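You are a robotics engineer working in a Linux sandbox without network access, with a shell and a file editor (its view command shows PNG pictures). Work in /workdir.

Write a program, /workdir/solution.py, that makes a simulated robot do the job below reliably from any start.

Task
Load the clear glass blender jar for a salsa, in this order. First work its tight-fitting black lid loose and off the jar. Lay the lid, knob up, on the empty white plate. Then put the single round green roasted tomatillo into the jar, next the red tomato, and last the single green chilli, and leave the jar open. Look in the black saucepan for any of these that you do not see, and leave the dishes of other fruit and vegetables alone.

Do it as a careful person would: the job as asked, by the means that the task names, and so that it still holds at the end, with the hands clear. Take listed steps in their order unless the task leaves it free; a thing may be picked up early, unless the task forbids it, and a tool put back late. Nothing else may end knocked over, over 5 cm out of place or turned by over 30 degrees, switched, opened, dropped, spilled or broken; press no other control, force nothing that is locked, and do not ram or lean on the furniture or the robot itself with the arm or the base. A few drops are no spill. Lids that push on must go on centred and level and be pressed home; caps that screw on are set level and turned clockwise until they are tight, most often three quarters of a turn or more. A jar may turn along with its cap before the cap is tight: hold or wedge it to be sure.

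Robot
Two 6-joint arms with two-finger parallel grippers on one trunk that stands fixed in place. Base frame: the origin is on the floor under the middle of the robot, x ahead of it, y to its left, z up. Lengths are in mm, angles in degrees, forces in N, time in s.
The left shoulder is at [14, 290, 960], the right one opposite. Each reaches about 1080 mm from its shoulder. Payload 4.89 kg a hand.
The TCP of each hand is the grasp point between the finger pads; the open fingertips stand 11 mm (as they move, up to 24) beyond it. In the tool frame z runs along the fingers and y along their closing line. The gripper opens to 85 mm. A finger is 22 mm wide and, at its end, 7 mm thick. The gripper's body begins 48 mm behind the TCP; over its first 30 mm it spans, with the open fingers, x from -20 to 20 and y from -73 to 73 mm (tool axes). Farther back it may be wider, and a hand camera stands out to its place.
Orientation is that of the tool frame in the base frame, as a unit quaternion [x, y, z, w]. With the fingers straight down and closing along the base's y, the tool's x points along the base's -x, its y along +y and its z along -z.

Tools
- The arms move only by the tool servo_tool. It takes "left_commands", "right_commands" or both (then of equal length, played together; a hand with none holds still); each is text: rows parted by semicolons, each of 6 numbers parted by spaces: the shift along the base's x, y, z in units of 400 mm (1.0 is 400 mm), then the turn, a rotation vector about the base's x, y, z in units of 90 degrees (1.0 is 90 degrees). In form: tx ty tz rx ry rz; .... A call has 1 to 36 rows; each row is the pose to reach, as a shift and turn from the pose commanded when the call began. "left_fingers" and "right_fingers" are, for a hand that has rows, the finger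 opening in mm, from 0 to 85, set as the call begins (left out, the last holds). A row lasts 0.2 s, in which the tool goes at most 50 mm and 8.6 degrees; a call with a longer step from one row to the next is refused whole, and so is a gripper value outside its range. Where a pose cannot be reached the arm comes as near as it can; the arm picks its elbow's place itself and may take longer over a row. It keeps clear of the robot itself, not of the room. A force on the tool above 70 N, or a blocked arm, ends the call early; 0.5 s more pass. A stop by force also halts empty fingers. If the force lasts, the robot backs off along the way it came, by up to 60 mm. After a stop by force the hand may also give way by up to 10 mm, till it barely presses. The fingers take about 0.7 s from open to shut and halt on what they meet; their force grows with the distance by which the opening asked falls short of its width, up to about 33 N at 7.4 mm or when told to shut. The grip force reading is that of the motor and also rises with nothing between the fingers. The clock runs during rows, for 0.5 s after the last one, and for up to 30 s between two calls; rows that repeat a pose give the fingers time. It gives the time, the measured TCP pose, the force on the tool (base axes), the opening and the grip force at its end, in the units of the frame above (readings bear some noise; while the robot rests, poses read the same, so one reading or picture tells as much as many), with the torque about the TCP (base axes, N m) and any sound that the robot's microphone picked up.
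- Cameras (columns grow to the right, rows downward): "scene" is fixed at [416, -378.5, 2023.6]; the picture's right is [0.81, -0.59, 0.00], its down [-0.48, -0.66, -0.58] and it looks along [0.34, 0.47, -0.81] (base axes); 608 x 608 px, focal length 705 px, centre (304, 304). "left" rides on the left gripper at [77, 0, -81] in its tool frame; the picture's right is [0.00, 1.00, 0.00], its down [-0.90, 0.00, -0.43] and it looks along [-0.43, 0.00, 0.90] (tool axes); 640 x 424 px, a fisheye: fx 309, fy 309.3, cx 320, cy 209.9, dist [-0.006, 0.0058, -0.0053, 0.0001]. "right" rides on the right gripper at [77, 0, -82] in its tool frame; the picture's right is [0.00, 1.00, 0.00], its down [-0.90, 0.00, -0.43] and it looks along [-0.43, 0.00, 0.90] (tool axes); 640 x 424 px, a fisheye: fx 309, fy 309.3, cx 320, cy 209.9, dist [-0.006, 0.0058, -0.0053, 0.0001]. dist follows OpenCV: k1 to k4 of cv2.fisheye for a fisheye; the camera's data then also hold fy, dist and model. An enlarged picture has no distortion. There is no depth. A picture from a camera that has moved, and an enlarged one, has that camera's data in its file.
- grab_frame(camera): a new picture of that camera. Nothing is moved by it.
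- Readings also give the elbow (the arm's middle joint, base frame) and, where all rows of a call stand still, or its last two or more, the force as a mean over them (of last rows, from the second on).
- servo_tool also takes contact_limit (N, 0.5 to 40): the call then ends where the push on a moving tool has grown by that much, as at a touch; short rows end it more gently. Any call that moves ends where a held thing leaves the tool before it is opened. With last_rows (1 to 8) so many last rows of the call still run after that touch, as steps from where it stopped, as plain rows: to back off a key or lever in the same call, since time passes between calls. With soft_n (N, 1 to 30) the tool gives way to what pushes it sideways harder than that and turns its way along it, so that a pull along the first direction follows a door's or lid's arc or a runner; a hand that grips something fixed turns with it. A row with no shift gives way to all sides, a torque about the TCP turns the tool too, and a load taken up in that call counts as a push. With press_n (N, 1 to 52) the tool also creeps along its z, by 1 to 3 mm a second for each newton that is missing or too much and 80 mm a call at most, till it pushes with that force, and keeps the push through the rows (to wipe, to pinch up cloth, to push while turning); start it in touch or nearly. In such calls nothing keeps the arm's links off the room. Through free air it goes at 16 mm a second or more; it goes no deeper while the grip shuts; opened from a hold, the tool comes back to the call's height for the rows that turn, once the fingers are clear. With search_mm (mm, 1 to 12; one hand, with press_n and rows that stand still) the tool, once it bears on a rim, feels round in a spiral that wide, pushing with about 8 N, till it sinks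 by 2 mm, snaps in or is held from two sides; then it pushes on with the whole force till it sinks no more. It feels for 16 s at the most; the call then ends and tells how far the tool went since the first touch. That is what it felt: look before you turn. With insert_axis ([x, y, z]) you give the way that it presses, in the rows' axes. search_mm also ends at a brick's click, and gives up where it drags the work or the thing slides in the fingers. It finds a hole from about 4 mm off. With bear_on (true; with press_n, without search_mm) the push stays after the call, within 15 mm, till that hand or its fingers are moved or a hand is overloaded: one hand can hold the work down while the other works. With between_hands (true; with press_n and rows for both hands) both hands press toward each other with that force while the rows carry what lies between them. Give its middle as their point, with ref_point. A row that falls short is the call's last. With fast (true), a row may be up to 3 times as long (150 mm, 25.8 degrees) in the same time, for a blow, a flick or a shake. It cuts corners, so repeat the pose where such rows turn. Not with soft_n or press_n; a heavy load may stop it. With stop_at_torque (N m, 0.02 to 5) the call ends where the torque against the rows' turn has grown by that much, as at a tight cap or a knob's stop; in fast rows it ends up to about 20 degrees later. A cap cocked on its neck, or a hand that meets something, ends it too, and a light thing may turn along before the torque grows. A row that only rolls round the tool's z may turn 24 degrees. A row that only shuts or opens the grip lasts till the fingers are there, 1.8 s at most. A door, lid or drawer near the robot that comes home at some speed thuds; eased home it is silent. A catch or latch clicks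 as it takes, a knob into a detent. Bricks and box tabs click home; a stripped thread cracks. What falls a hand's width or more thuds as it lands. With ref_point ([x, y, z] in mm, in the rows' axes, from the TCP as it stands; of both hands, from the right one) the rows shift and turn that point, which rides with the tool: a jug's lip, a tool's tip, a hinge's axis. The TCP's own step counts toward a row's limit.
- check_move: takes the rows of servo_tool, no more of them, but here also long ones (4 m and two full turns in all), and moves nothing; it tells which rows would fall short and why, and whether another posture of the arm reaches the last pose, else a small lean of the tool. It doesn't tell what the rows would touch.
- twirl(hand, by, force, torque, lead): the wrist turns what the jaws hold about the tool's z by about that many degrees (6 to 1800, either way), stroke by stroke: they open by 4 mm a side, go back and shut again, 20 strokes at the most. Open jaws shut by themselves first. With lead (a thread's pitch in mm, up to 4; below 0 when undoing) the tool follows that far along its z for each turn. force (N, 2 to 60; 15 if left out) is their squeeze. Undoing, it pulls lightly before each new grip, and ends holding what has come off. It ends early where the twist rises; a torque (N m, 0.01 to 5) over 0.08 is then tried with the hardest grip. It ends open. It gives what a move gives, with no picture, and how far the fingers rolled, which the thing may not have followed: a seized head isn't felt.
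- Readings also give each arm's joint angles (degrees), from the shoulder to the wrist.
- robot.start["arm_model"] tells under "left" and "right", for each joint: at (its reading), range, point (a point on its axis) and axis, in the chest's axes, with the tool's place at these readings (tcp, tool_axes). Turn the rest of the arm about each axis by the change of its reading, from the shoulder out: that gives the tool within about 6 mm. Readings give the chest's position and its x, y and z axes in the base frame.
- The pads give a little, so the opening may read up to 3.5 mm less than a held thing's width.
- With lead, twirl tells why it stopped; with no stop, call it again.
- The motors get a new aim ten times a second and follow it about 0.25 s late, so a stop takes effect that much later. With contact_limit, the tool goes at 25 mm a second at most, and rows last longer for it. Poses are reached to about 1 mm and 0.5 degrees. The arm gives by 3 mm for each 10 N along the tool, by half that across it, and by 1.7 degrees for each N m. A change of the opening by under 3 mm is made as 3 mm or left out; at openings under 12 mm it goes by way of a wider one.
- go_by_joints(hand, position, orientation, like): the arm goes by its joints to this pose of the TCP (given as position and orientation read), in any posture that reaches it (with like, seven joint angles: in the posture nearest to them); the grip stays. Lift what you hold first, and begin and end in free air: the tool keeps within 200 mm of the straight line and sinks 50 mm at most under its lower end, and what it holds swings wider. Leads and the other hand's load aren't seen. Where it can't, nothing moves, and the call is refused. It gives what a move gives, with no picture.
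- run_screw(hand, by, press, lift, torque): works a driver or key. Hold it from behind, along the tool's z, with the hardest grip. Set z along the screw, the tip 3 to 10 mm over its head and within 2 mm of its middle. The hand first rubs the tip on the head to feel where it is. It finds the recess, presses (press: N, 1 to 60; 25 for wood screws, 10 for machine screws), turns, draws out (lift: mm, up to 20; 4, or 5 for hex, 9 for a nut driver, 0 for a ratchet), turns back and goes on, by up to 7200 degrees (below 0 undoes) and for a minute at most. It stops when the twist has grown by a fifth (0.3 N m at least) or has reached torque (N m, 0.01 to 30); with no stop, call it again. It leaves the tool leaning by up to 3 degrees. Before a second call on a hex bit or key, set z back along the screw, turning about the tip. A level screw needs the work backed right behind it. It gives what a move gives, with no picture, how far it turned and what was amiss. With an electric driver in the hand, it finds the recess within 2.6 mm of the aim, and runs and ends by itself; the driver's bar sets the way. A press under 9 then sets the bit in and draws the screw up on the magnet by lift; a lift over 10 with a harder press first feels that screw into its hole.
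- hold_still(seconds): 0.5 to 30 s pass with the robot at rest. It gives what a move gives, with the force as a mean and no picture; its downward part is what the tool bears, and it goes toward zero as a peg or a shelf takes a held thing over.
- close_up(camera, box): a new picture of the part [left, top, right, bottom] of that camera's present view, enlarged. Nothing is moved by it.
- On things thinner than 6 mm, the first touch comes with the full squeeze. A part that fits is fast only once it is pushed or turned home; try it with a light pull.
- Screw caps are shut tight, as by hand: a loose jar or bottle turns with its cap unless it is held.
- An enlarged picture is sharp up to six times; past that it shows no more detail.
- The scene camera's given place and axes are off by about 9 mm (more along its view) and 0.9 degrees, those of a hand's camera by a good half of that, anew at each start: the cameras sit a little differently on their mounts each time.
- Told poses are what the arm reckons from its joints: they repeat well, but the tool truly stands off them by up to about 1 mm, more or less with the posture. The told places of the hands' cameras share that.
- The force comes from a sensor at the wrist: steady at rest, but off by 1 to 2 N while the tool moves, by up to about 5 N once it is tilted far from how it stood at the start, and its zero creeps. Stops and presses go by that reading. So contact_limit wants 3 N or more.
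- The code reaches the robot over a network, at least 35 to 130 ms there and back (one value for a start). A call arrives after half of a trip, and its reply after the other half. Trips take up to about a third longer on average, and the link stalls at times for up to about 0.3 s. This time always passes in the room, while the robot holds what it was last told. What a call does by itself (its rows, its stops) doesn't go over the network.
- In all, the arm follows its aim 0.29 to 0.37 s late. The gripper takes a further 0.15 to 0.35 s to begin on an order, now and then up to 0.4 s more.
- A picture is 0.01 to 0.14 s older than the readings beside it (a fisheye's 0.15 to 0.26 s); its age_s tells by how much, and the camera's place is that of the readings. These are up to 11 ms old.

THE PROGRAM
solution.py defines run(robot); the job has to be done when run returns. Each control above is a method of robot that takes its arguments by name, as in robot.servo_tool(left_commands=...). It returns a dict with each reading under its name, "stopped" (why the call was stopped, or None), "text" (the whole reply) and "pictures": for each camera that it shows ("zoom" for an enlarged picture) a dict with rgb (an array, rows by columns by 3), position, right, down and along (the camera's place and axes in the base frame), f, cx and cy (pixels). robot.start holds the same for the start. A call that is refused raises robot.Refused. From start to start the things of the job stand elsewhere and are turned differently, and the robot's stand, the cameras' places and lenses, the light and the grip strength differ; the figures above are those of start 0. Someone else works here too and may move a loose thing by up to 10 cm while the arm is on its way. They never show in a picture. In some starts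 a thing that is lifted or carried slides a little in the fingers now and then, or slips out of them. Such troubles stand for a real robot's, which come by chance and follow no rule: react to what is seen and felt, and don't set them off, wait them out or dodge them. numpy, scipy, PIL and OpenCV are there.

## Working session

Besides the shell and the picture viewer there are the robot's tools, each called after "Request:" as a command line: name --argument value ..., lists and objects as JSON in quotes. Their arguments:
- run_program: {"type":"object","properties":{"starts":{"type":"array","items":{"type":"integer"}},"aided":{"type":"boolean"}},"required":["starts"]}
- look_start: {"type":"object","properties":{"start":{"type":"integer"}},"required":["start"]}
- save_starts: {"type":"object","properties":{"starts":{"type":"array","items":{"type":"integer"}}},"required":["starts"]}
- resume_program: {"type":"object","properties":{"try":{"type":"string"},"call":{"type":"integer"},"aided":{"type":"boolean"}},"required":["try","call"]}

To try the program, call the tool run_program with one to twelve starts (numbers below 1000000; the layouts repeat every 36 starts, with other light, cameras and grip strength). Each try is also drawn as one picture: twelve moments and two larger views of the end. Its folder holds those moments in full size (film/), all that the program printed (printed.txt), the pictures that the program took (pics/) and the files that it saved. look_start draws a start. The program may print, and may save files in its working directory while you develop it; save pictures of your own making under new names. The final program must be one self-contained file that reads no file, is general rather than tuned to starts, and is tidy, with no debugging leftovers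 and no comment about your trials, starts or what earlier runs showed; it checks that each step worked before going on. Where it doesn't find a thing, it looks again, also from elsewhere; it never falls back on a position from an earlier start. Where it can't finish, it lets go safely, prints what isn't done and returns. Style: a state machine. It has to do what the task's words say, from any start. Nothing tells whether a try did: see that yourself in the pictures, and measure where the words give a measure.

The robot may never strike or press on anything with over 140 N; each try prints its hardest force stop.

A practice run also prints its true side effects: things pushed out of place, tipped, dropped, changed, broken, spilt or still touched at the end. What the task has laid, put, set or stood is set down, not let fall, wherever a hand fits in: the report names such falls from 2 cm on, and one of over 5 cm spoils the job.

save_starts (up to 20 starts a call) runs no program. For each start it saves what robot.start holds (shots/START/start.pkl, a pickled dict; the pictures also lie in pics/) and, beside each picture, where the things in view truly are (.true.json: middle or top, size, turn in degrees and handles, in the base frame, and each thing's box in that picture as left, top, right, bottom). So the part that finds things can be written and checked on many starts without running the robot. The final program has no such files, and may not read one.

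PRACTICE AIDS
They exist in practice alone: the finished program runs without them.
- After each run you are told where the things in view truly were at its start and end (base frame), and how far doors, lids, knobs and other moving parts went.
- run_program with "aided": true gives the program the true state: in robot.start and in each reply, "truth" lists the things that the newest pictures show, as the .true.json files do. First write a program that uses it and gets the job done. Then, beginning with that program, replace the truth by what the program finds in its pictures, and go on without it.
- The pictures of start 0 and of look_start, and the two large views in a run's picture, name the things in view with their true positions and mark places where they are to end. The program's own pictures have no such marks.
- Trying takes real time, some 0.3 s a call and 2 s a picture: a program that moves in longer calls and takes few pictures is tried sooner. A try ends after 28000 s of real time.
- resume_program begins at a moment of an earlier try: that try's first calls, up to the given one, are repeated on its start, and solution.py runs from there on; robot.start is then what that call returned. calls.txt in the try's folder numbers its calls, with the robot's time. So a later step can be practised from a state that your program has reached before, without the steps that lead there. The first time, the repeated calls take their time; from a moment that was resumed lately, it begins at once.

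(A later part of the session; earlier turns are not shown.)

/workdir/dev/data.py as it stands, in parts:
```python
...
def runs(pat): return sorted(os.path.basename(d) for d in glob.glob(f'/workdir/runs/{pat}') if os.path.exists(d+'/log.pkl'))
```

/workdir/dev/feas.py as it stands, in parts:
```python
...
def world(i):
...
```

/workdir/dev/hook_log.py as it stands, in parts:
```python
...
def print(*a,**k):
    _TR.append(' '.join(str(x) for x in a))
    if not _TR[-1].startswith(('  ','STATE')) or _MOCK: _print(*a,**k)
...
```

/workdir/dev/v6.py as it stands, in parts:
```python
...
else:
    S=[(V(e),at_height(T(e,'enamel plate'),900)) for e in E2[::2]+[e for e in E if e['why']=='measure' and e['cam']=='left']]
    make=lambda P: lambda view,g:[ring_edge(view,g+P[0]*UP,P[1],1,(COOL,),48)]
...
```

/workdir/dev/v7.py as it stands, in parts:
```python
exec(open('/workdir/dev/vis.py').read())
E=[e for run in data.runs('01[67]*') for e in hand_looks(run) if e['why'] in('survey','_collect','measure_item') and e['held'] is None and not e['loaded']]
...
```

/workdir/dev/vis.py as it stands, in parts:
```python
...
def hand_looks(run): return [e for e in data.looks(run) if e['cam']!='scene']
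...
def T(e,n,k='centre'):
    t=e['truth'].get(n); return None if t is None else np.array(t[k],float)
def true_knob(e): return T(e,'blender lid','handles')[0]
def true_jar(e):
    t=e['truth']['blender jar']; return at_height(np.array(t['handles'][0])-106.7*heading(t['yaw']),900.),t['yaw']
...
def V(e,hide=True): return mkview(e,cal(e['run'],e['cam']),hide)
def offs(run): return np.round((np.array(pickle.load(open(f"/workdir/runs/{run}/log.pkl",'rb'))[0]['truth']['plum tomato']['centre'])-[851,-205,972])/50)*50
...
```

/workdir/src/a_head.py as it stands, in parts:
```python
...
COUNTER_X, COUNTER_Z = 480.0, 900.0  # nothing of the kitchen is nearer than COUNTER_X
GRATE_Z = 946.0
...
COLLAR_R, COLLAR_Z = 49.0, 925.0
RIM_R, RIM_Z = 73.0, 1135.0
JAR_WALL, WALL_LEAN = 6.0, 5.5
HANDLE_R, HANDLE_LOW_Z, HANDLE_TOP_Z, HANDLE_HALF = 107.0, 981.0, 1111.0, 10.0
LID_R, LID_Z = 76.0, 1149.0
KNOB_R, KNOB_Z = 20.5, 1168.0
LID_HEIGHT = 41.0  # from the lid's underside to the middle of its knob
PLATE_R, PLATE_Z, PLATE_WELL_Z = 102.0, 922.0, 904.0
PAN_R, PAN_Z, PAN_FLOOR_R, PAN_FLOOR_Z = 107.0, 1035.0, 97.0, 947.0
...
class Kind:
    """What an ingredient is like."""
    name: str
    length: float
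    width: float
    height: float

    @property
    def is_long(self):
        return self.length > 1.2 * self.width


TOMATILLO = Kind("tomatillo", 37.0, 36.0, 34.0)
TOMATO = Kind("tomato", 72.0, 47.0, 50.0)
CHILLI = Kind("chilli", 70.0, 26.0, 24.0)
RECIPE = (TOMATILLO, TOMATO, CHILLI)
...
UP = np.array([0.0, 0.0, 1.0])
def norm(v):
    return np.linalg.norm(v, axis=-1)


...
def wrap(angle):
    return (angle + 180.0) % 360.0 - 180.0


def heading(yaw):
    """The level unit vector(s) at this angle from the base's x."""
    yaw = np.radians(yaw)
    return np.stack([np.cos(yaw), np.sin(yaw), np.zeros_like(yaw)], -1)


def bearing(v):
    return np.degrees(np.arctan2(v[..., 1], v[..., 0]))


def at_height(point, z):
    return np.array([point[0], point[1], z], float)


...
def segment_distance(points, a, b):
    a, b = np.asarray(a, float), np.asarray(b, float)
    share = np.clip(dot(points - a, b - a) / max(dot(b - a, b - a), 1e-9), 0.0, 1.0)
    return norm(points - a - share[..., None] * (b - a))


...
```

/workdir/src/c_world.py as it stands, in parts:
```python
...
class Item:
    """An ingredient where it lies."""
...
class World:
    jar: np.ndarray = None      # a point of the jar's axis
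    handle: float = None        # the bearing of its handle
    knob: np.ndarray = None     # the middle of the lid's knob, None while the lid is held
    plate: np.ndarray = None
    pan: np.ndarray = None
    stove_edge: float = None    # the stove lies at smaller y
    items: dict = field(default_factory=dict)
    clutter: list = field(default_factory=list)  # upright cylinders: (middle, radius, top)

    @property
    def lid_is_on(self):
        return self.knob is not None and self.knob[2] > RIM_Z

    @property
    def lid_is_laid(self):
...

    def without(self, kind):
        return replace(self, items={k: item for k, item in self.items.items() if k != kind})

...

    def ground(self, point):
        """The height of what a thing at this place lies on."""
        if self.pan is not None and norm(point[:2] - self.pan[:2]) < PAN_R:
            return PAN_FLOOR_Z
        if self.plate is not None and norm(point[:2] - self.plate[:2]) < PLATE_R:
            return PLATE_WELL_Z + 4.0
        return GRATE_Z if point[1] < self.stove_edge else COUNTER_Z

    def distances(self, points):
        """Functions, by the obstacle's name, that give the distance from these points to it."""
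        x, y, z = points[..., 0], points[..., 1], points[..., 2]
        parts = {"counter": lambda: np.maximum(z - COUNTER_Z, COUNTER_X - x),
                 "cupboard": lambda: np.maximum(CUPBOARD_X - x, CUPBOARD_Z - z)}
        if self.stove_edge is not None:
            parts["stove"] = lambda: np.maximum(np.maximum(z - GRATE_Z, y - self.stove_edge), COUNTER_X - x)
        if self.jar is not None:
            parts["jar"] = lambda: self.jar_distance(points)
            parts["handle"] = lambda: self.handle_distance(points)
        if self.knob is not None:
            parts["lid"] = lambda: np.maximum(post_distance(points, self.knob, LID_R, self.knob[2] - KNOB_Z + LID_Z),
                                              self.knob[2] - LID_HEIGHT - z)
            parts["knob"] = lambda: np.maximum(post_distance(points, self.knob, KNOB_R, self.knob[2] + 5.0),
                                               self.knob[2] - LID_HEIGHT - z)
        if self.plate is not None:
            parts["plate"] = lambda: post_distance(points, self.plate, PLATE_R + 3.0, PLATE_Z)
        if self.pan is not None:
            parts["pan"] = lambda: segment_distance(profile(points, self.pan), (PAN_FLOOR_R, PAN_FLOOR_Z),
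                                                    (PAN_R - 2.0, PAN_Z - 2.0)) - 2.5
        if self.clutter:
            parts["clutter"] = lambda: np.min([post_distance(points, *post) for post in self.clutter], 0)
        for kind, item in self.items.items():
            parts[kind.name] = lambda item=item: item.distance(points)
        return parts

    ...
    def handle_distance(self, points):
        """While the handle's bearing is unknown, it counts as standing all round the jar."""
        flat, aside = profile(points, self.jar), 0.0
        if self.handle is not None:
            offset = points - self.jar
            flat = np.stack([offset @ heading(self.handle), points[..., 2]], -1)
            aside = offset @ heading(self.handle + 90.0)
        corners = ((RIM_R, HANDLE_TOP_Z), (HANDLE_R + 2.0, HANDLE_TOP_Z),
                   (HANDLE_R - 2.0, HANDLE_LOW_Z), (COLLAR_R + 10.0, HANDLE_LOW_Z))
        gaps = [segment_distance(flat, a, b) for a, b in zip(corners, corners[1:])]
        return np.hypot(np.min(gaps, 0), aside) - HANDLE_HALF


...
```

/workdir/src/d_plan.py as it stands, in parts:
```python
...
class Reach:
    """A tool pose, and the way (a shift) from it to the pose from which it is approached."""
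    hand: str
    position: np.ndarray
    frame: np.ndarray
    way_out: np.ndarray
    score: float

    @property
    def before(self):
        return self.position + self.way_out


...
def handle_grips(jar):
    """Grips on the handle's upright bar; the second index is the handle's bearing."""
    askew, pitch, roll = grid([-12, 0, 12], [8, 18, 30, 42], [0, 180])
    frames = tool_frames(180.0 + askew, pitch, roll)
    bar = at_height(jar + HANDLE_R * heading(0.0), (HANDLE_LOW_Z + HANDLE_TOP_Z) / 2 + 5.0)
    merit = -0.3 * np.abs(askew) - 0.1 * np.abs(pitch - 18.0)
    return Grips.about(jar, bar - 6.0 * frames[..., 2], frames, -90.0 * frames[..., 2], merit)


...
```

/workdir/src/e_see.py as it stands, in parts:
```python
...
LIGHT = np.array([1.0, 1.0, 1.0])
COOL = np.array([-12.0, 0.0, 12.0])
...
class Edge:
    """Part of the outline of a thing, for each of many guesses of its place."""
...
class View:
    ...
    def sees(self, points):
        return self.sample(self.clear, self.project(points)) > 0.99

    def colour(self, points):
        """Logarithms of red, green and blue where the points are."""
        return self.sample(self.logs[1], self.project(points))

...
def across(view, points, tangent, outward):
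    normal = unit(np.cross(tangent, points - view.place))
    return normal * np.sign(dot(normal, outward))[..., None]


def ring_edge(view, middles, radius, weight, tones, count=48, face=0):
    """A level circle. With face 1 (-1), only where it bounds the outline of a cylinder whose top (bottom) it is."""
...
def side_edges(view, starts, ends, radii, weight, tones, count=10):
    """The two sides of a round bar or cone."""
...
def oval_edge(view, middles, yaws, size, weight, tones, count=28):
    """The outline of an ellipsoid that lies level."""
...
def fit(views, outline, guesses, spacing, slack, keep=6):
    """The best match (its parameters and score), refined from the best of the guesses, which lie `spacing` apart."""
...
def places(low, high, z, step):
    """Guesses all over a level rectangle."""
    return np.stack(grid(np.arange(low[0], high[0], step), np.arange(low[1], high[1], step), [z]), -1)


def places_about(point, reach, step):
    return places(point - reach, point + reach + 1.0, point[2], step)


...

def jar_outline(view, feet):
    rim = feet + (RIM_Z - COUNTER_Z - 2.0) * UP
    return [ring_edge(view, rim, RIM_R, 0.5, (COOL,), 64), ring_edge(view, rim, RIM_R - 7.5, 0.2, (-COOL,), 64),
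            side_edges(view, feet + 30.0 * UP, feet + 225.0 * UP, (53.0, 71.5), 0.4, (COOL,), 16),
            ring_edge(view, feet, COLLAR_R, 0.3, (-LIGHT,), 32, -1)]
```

View /workdir/view/a.png

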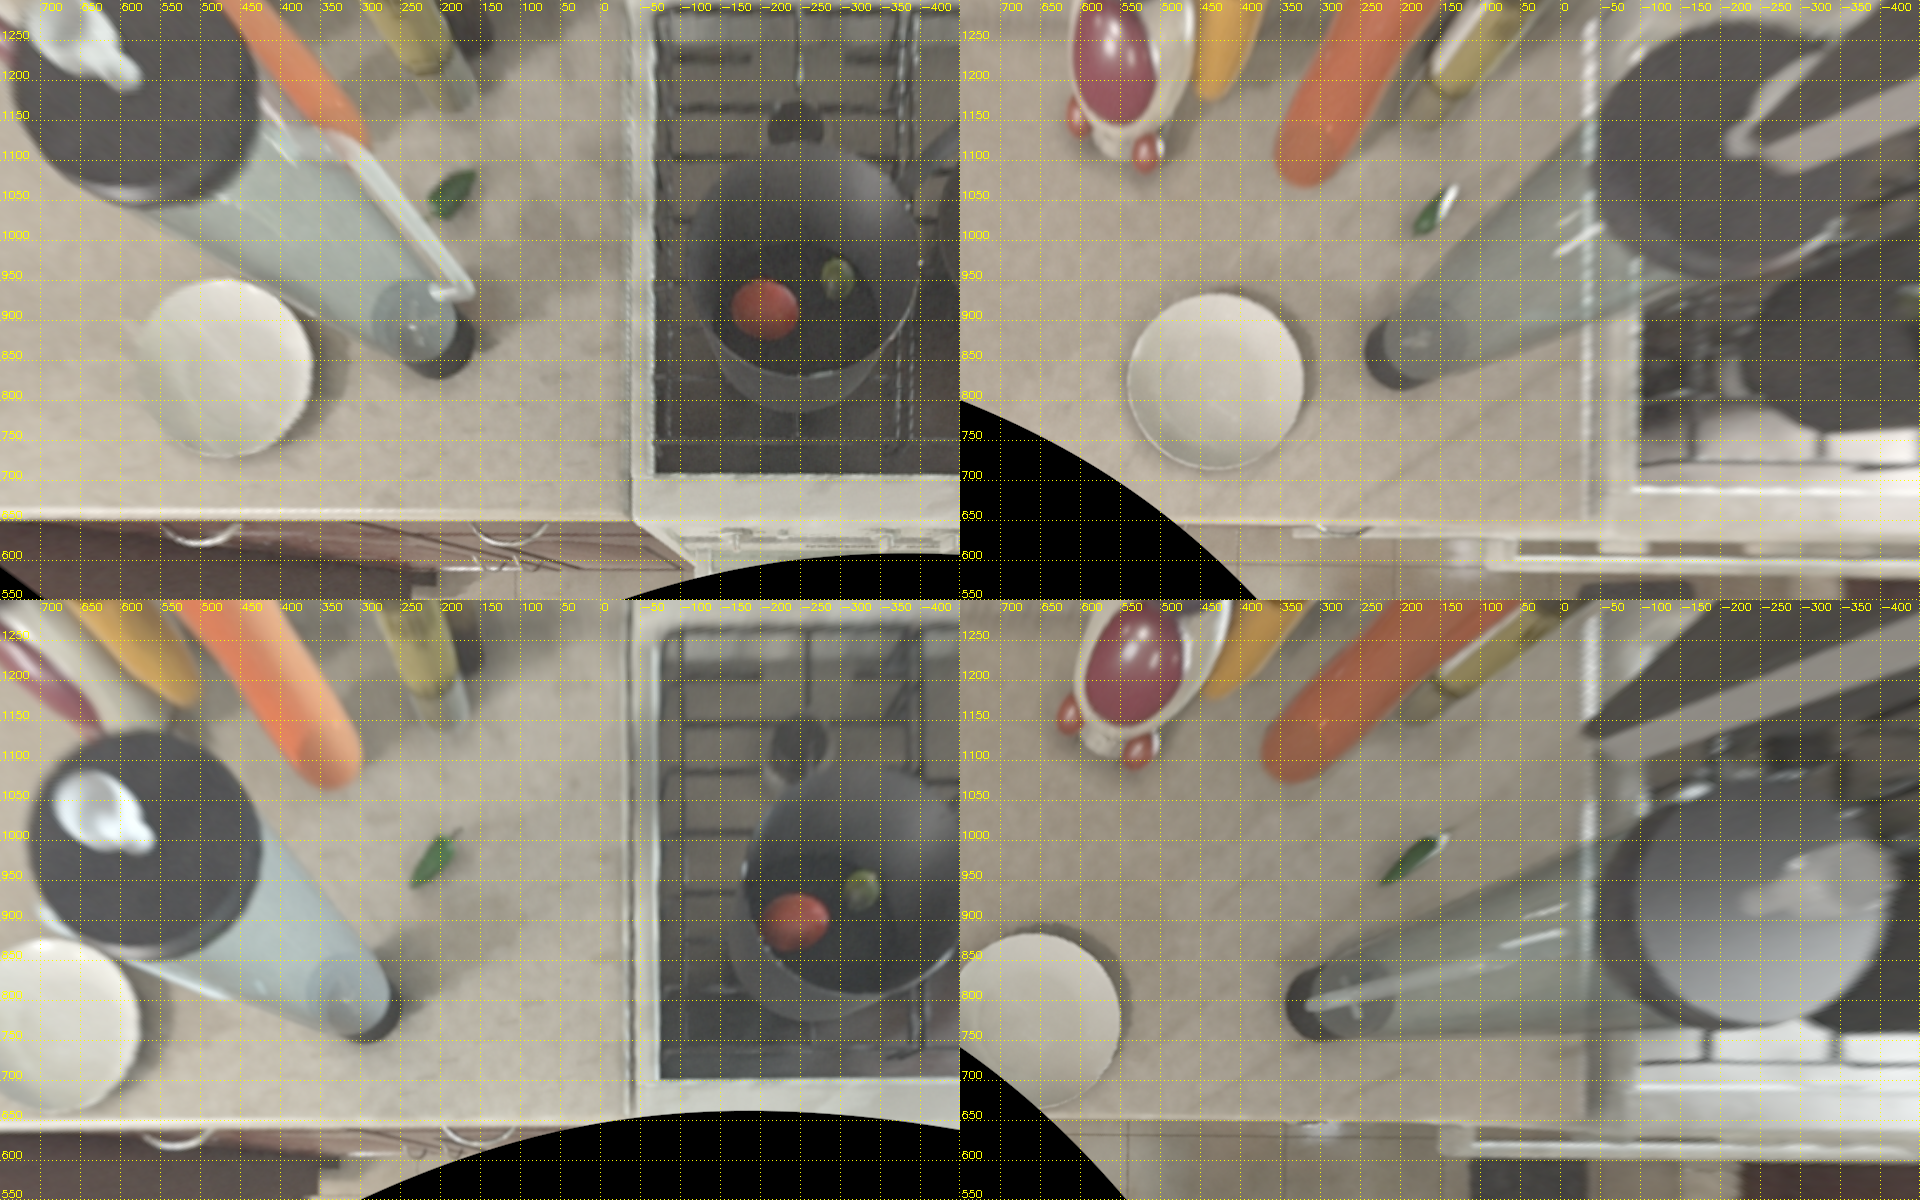

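```bash
cd /workdir && python - <<'E'
s=open('src/e_see.py').read()
a=s.index('def jar_outline')
s=s[:a]+'''def jar_outline(view, feet):
    rim = feet + (RIM_Z + 1.0 - COUNTER_Z) * UP
    return [ring_edge(view, rim, RIM_R - 0.5, 0.6, (COOL,), 64, 1),
            ring_edge(view, rim, RIM_R - 4.5, 0.3, (-COOL,), 48, -1),
            side_edges(view, feet + 30.0 * UP, feet + 225.0 * UP, (53.0, 72.0), 0.5, (COOL,), 16),
            ring_edge(view, feet + 2.0 * UP, COLLAR_R - 1.0, 0.4, (-LIGHT, COOL), 32, -1)]


def handle_outline(view, guesses):
    """For guesses of the jar's foot and the handle's bearing."""
    corners = [guesses[:, :3] + out * heading(guesses[:, 3]) + (z - COUNTER_Z) * UP for out, z in HANDLE_CORNERS]
    return [side_edges(view, a, b, (8.0, 8.0), weight, (COOL, 2.0 * LIGHT), count)
            for a, b, weight, count in zip(corners, corners[1:], (0.2, 0.6, 0.2), (4, 12, 4))]


def plate_outline(view, middles):
    return [ring_edge(view, middles + 18.5 * UP, PLATE_R, 1.0, (COOL, 2.0 * LIGHT))]


def pan_outline(view, middles):
    return [ring_edge(view, middles + (PAN_Z - PAN_FLOOR_Z) * UP, PAN_R - 1.0, 1.0, (COOL, 2 * LIGHT, -2 * LIGHT), 64)]


def border_edge(view, starts, run, outward, tones, count=30):
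    points = starts[:, None] + np.linspace(0.0, 1.0, count)[:, None] * run
    return Edge(points, across(view, points, run, outward), np.full(count, 1.0 / count), tones)


def worktop_outline(view, corners):
    """For guesses of the corner where the counter's front meets the stove."""
    ahead, left = np.eye(3)[:2]
    return [border_edge(view, corners + 60.0 * left, 600.0 * left, -ahead, (LIGHT,)),
            border_edge(view, corners + (90.0, -38.0, 20.0), 450.0 * ahead, left, (-LIGHT,)),
            border_edge(view, corners + (50.0, -60.0, 20.0), -400.0 * left, -ahead, (-LIGHT,))]


# ---------------------------------------------------------------- finding the things

MOVED = 120.0  # how far from its last known place a thing is looked for in a single near view


def search_area(world, near, z, step):
    if near is not None:
        return places_about(at_height(near, z), MOVED, step)
    return places(world.corner + (20.0, -520.0, 0.0), world.corner + (560.0, 1020.0, 0.0), z, step)


def good(found, least):
    return found[0] if found[1] >= least else None


def find_corner(views):
    guesses = places((COUNTER_X, -500.0), (900.0, 300.0), COUNTER_Z, 12.0)
    return good(fit(views, worktop_outline, guesses, (12.0, 12.0, 0.0), 12.0), 0.4)


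def find_pan(views, world, near=None):
    guesses = search_area(world, near, PAN_FLOOR_Z, 6.0)
    return good(fit(views, pan_outline, guesses[guesses[:, 1] < world.corner[1] - 60.0], (6.0, 6.0, 0.0), 6.0), 0.42)


def find_plate(views, world, near=None):
    guesses = search_area(world, near, COUNTER_Z, 10.0)
    guesses = guesses[guesses[:, 1] > world.corner[1] + 50.0]
    return good(fit(views, plate_outline, guesses, (10.0, 10.0, 0.0), 10.0), 0.4)


def find_jar(views, world, near=None):
    guesses = search_area(world, near, COUNTER_Z, 7.0)
    return good(fit(views, jar_outline, guesses[guesses[:, 1] > world.corner[1]], (7.0, 7.0, 0.0), 7.0), 0.2)


def find_knob(views, world, near=None):
    """The lid's knob, on the jar or lying knob up anywhere on the worktop."""
    guesses = search_area(world, near, KNOB_Z, 7.0)
    lying = np.c_[guesses[:, :2], world.ground(guesses) + LID_HEIGHT]
    if near is None:
        guesses = np.vstack([guesses[guesses[:, 1] > world.corner[1]], lying])
    elif near[2] < RIM_Z:
        guesses = lying
    return good(fit(views, lid_outline, guesses, (7.0, 7.0, 0.0), 7.0), 0.4)


def find_handle(views, world):
    guesses = np.c_[np.tile(world.jar, (120, 1)), np.arange(-180.0, 180.0, 3.0)]
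    found = good(fit(views, handle_outline, guesses, (0.0, 0.0, 0.0, 3.0), 6.0), 0.25)
    return None if found is None else wrap(found[3])


def has_colour(kind, logs):
    """Whether these colours could be the ingredient's."""
    red, yellow = logs[..., 0] - logs[..., 1], logs[..., 1] - logs[..., 2]
    return (kind.reds[0] < red) & (red < kind.reds[1]) & (kind.yellows[0] < yellow) & (yellow < kind.yellows[1])


def find_item(kind, views, world, near=None):
    """An ingredient that lies outside the jar."""
    spots = search_area(world, near, 0.0, 5.0)
    spots = spots[norm(spots[:, :2] - world.jar[:2]) > COLLAR_R + kind.width / 2 - 4.0]
    spots[:, 2] = world.ground(spots) + kind.height / 2
    yaws, size = np.arange(0.0, 180.0, 20.0 if kind.is_long else 180.0), (kind.length, kind.width, kind.height)

    def outline(view, guesses):
        return [oval_edge(view, guesses[:, :3], guesses[:, 3], size, 1.0, (np.array(kind.tone),))]

    best = None, 0.0
    for view in views:
        coloured = spots[view.sees(spots) & has_colour(kind, view.colour(spots))]
        guesses = np.c_[np.repeat(coloured, len(yaws), 0), np.tile(yaws, len(coloured))]
        found = fit([view], outline, guesses, (5.0, 5.0, 0.0, 20.0 * kind.is_long), 7.0)
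        best = max(best, found, key=lambda pair: pair[1])
    found = good(best, 0.35)
    return None if found is None else Item(kind, found[:3], found[3])


'''
open('src/e_see.py','w').write(s)

s=open('src/a_head.py').read()
s=s.replace('''HANDLE_R, HANDLE_LOW_Z, HANDLE_TOP_Z, HANDLE_HALF = 107.0, 981.0, 1111.0, 10.0
''','''HANDLE_R, HANDLE_Z, HANDLE_HALF = 106.5, 1051.0, 9.0
HANDLE_CORNERS = ((76.0, 1117.0), (110.8, 1112.0), (102.0, 988.0), (62.0, 978.0))  # radius and height
''')
s=s.replace('PLATE_R, PLATE_Z, PLATE_WELL_Z = 102.0, 922.0, 904.0','PLATE_R, PLATE_Z, PLATE_WELL_Z = 106.0, 922.0, 904.0')
s=s.replace('''    height: float

    @property''','''    height: float
    reds: tuple     # the range of log(red / green) on it
    yellows: tuple  # the range of log(green / blue)
    tone: tuple     # the weights of log red, green and blue in which it exceeds what it lies on

    @property''')
s=s.replace('''TOMATILLO = Kind("tomatillo", 37.0, 36.0, 34.0)
TOMATO = Kind("tomato", 72.0, 47.0, 50.0)
CHILLI = Kind("chilli", 70.0, 26.0, 24.0)''','''TOMATILLO = Kind("tomatillo", 37.0, 36.0, 34.0, (-0.16, 0.05), (0.2, 0.6), (-3.0, 9.0, -6.0))
TOMATO = Kind("tomato", 68.0, 47.0, 50.0, (0.5, 1.5), (-0.02, 0.35), (3.5, -3.5, 0.0))
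CHILLI = Kind("chilli", 66.0, 26.0, 24.0, (-0.7, -0.13), (0.1, 0.7), (-6.0, 8.0, -2.0))''')
open('src/a_head.py','w').write(s)

s=open('src/c_world.py').read()
s=s.replace('''    stove_edge: float = None    # the stove lies at smaller y
''','''    corner: np.ndarray = None   # where the counter's front meets the stove, which lies at smaller y
''')
a=s.index('    @property\n    def counter_front'); b=s.index('    def without')
s=s[:a]+s[b:]
a=s.index('    def ground'); b=s.index('    def distances')
s=s[:a]+'''    def ground(self, points):
        """The height of what things at these places lie on."""
        height = np.where(points[..., 1] < self.corner[1] - 20.0, GRATE_Z, COUNTER_Z)
        for middle, radius, floor in ((self.pan, PAN_R, PAN_FLOOR_Z), (self.plate, PLATE_R - 10.0, PLATE_WELL_Z)):
            if middle is not None:
                height = np.where(norm(points[..., :2] - middle[:2]) < radius, floor, height)
        return height

'''+s[b:]
s=s.replace('''        if self.stove_edge is not None:
            parts["stove"] = lambda: np.maximum(np.maximum(z - GRATE_Z, y - self.stove_edge), COUNTER_X - x)''','''        if self.corner is not None:
            parts["stove"] = lambda: np.maximum(np.maximum(z - GRATE_Z, y - self.corner[1]), COUNTER_X - x)''')
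s=s.replace('PLATE_R + 3.0, PLATE_Z','PLATE_R, PLATE_Z')
s=s.replace('''        corners = ((RIM_R, HANDLE_TOP_Z), (HANDLE_R + 2.0, HANDLE_TOP_Z),
                   (HANDLE_R - 2.0, HANDLE_LOW_Z), (COLLAR_R + 10.0, HANDLE_LOW_Z))
        gaps = [segment_distance(flat, a, b) for a, b in zip(corners, corners[1:])]''','''        gaps = [segment_distance(flat, a, b) for a, b in zip(HANDLE_CORNERS, HANDLE_CORNERS[1:])]''')
open('src/c_world.py','w').write(s)
s=open('src/d_plan.py').read()
s=s.replace('(HANDLE_LOW_Z + HANDLE_TOP_Z) / 2 + 5.0)','HANDLE_Z)')
open('src/d_plan.py','w').write(s)
E
cat >> dev/vis.py <<'E'
_good=good; SC=[]
def good(found,least):
    SC.append(found[1]); return _good(found,least)
def err(a,b,n=2): return '   --    ' if a is None else ' '.join('%4.0f'%x for x in (a-b)[:n])
NAMES={TOMATILLO:'roasted tomatillo',TOMATO:'plum tomato',CHILLI:'jalapeno chilli'}
E
cat > dev/v8.py <<'E'
exec(open('/workdir/dev/vis.py').read())
import time
print('run corner | pan | plate | knob | jar | handle | tomatillo | tomato | chilli')
for run in data.runs('017*')[int(sys.argv[1])::2]:
    G=hand_looks(run); vs=[V(e) for e in G[:int(sys.argv[2])]]; e=G[3]; o=offs(run); t=time.time(); w=World(); out=[]
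    def rep(x,tr,n=2): out.append(err(x,tr,n)+' (%.2f)'%SC[-1]); return x
    w.corner=rep(find_corner(vs),o+[648,-35,900])
    w.pan=rep(find_pan(vs,w),o+[850.5,-241,947]); w.plate=rep(find_plate(vs,w),T(e,'enamel plate'))
    w.knob=rep(find_knob(vs,w),true_knob(e)); rep(find_jar(vs,w),true_jar(e)[0]); w.jar=at_height(w.knob,900)
    h=find_handle(vs,w); out.append('%s (%.2f)'%('--' if h is None else '%4.0f'%wrap(h-true_jar(e)[1]),SC[-1]))
    for k in RECIPE:
        it=find_item(k,vs,w); rep(None if it is None else np.r_[it.middle[:2],0],np.r_[T(e,NAMES[k])[:2],0])
    print(run[-3:],'|'.join(out),'%.0fs'%(time.time()-t),flush=True)
E
python dev/v8.py 0 2 > /tmp/a.txt 2>&1;  python dev/v8.py 1 4 > /tmp/b.txt 2>&1; cat /tmp/a.txt /tmp/b.txt
```

```text
run corner | pan | plate | knob | jar | handle | tomatillo | tomato | chilli
108   -9    4 (0.89)|  -3    3 (0.72)|   1    4 (0.63)|  -6    1 (0.61)|  -1   -2 (0.46)|  -3 (0.39)|  -3    4 (0.58)|  -3   -0 (0.63)|  -8    5 (0.75) 4s
110   -4   -3 (0.82)|  -1   -2 (0.77)|   3   -3 (0.54)|   1   -2 (0.81)|   1   -1 (0.38)|   3 (0.51)|  75  627 (0.56)|  -6   -1 (0.63)|   1   -6 (0.73) 5s
115    3    3 (0.71)|   7    1 (0.70)|   5    4 (0.61)|   3    1 (0.74)| 426  526 (0.32)|   1 (0.73)|   3   10 (0.61)|   8   -4 (0.62)|  -0    3 (0.73) 5s
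119 -131    1 (0.61)|   4   -1 (0.58)|  -1   -3 (0.77)|  -3   -2 (0.65)|   1   -5 (0.37)|   2 (0.70)|   6   -2 (0.61)|   1   -3 (0.61)|   8    0 (0.69) 5s
126    0   -5 (0.60)|   1   -3 (0.66)|   3    1 (0.68)|   1   -1 (0.61)| 331  529 (0.36)|   2 (0.56)|   2   -4 (0.62)|  -2   -4 (0.60)|   4    9 (0.68) 4s
135   -4    3 (0.82)|   2    2 (0.70)|   3    0 (0.66)|  -2   -1 (0.77)|  -5    1 (0.34)|  -0 (0.47)|   4   -2 (0.52)|   1   -5 (0.59)|   1   -6 (0.78) 4s
run corner | pan | plate | knob | jar | handle | tomatillo | tomato | chilli
109   -3   -2 (0.51)|  -1    1 (0.76)|  -1    2 (0.66)|  -1    2 (0.71)|  -2    2 (0.29)|   1 (0.43)|  -1    2 (0.62)|  -2   -0 (0.68)|   4   -4 (0.75) 9s
111   -0   -1 (0.59)|   5    1 (0.63)|  -1   -2 (0.49)|  -1   -4 (0.61)|  23   22 (0.31)|  -1 (0.47)|   9   -2 (0.57)|   6    4 (0.61)|   7    8 (0.77) 9s
118   -4    1 (0.64)|  -1    1 (0.76)|  -1    0 (0.61)|  -1   -0 (0.77)|  -2    2 (0.32)|  -0 (0.71)|  -2    1 (0.56)|  -4    0 (0.66)|  -3    8 (0.74) 9s
123   -7    3 (0.62)|  -7    2 (0.71)|  -2   -1 (0.67)|  -3   -1 (0.66)|   7   20 (0.26)|   1 (0.52)|  -8    2 (0.57)|  -9   -2 (0.68)|  -1    6 (0.80) 9s
127    1   -9 (0.46)|   1   -7 (0.64)|  -4    2 (0.43)|   0   -5 (0.53)|   5    3 (0.26)|   0 (0.35)|   1  -11 (0.62)|   2   -6 (0.62)|   5    4 (0.78) 9s
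137   -2    0 (0.68)|   2    0 (0.65)|  -1   -2 (0.72)|  -1   -2 (0.63)|  -1   -1 (0.26)|   1 (0.69)|   5   -1 (0.58)|   1   -1 (0.62)|  -1   -7 (0.75) 9s
```

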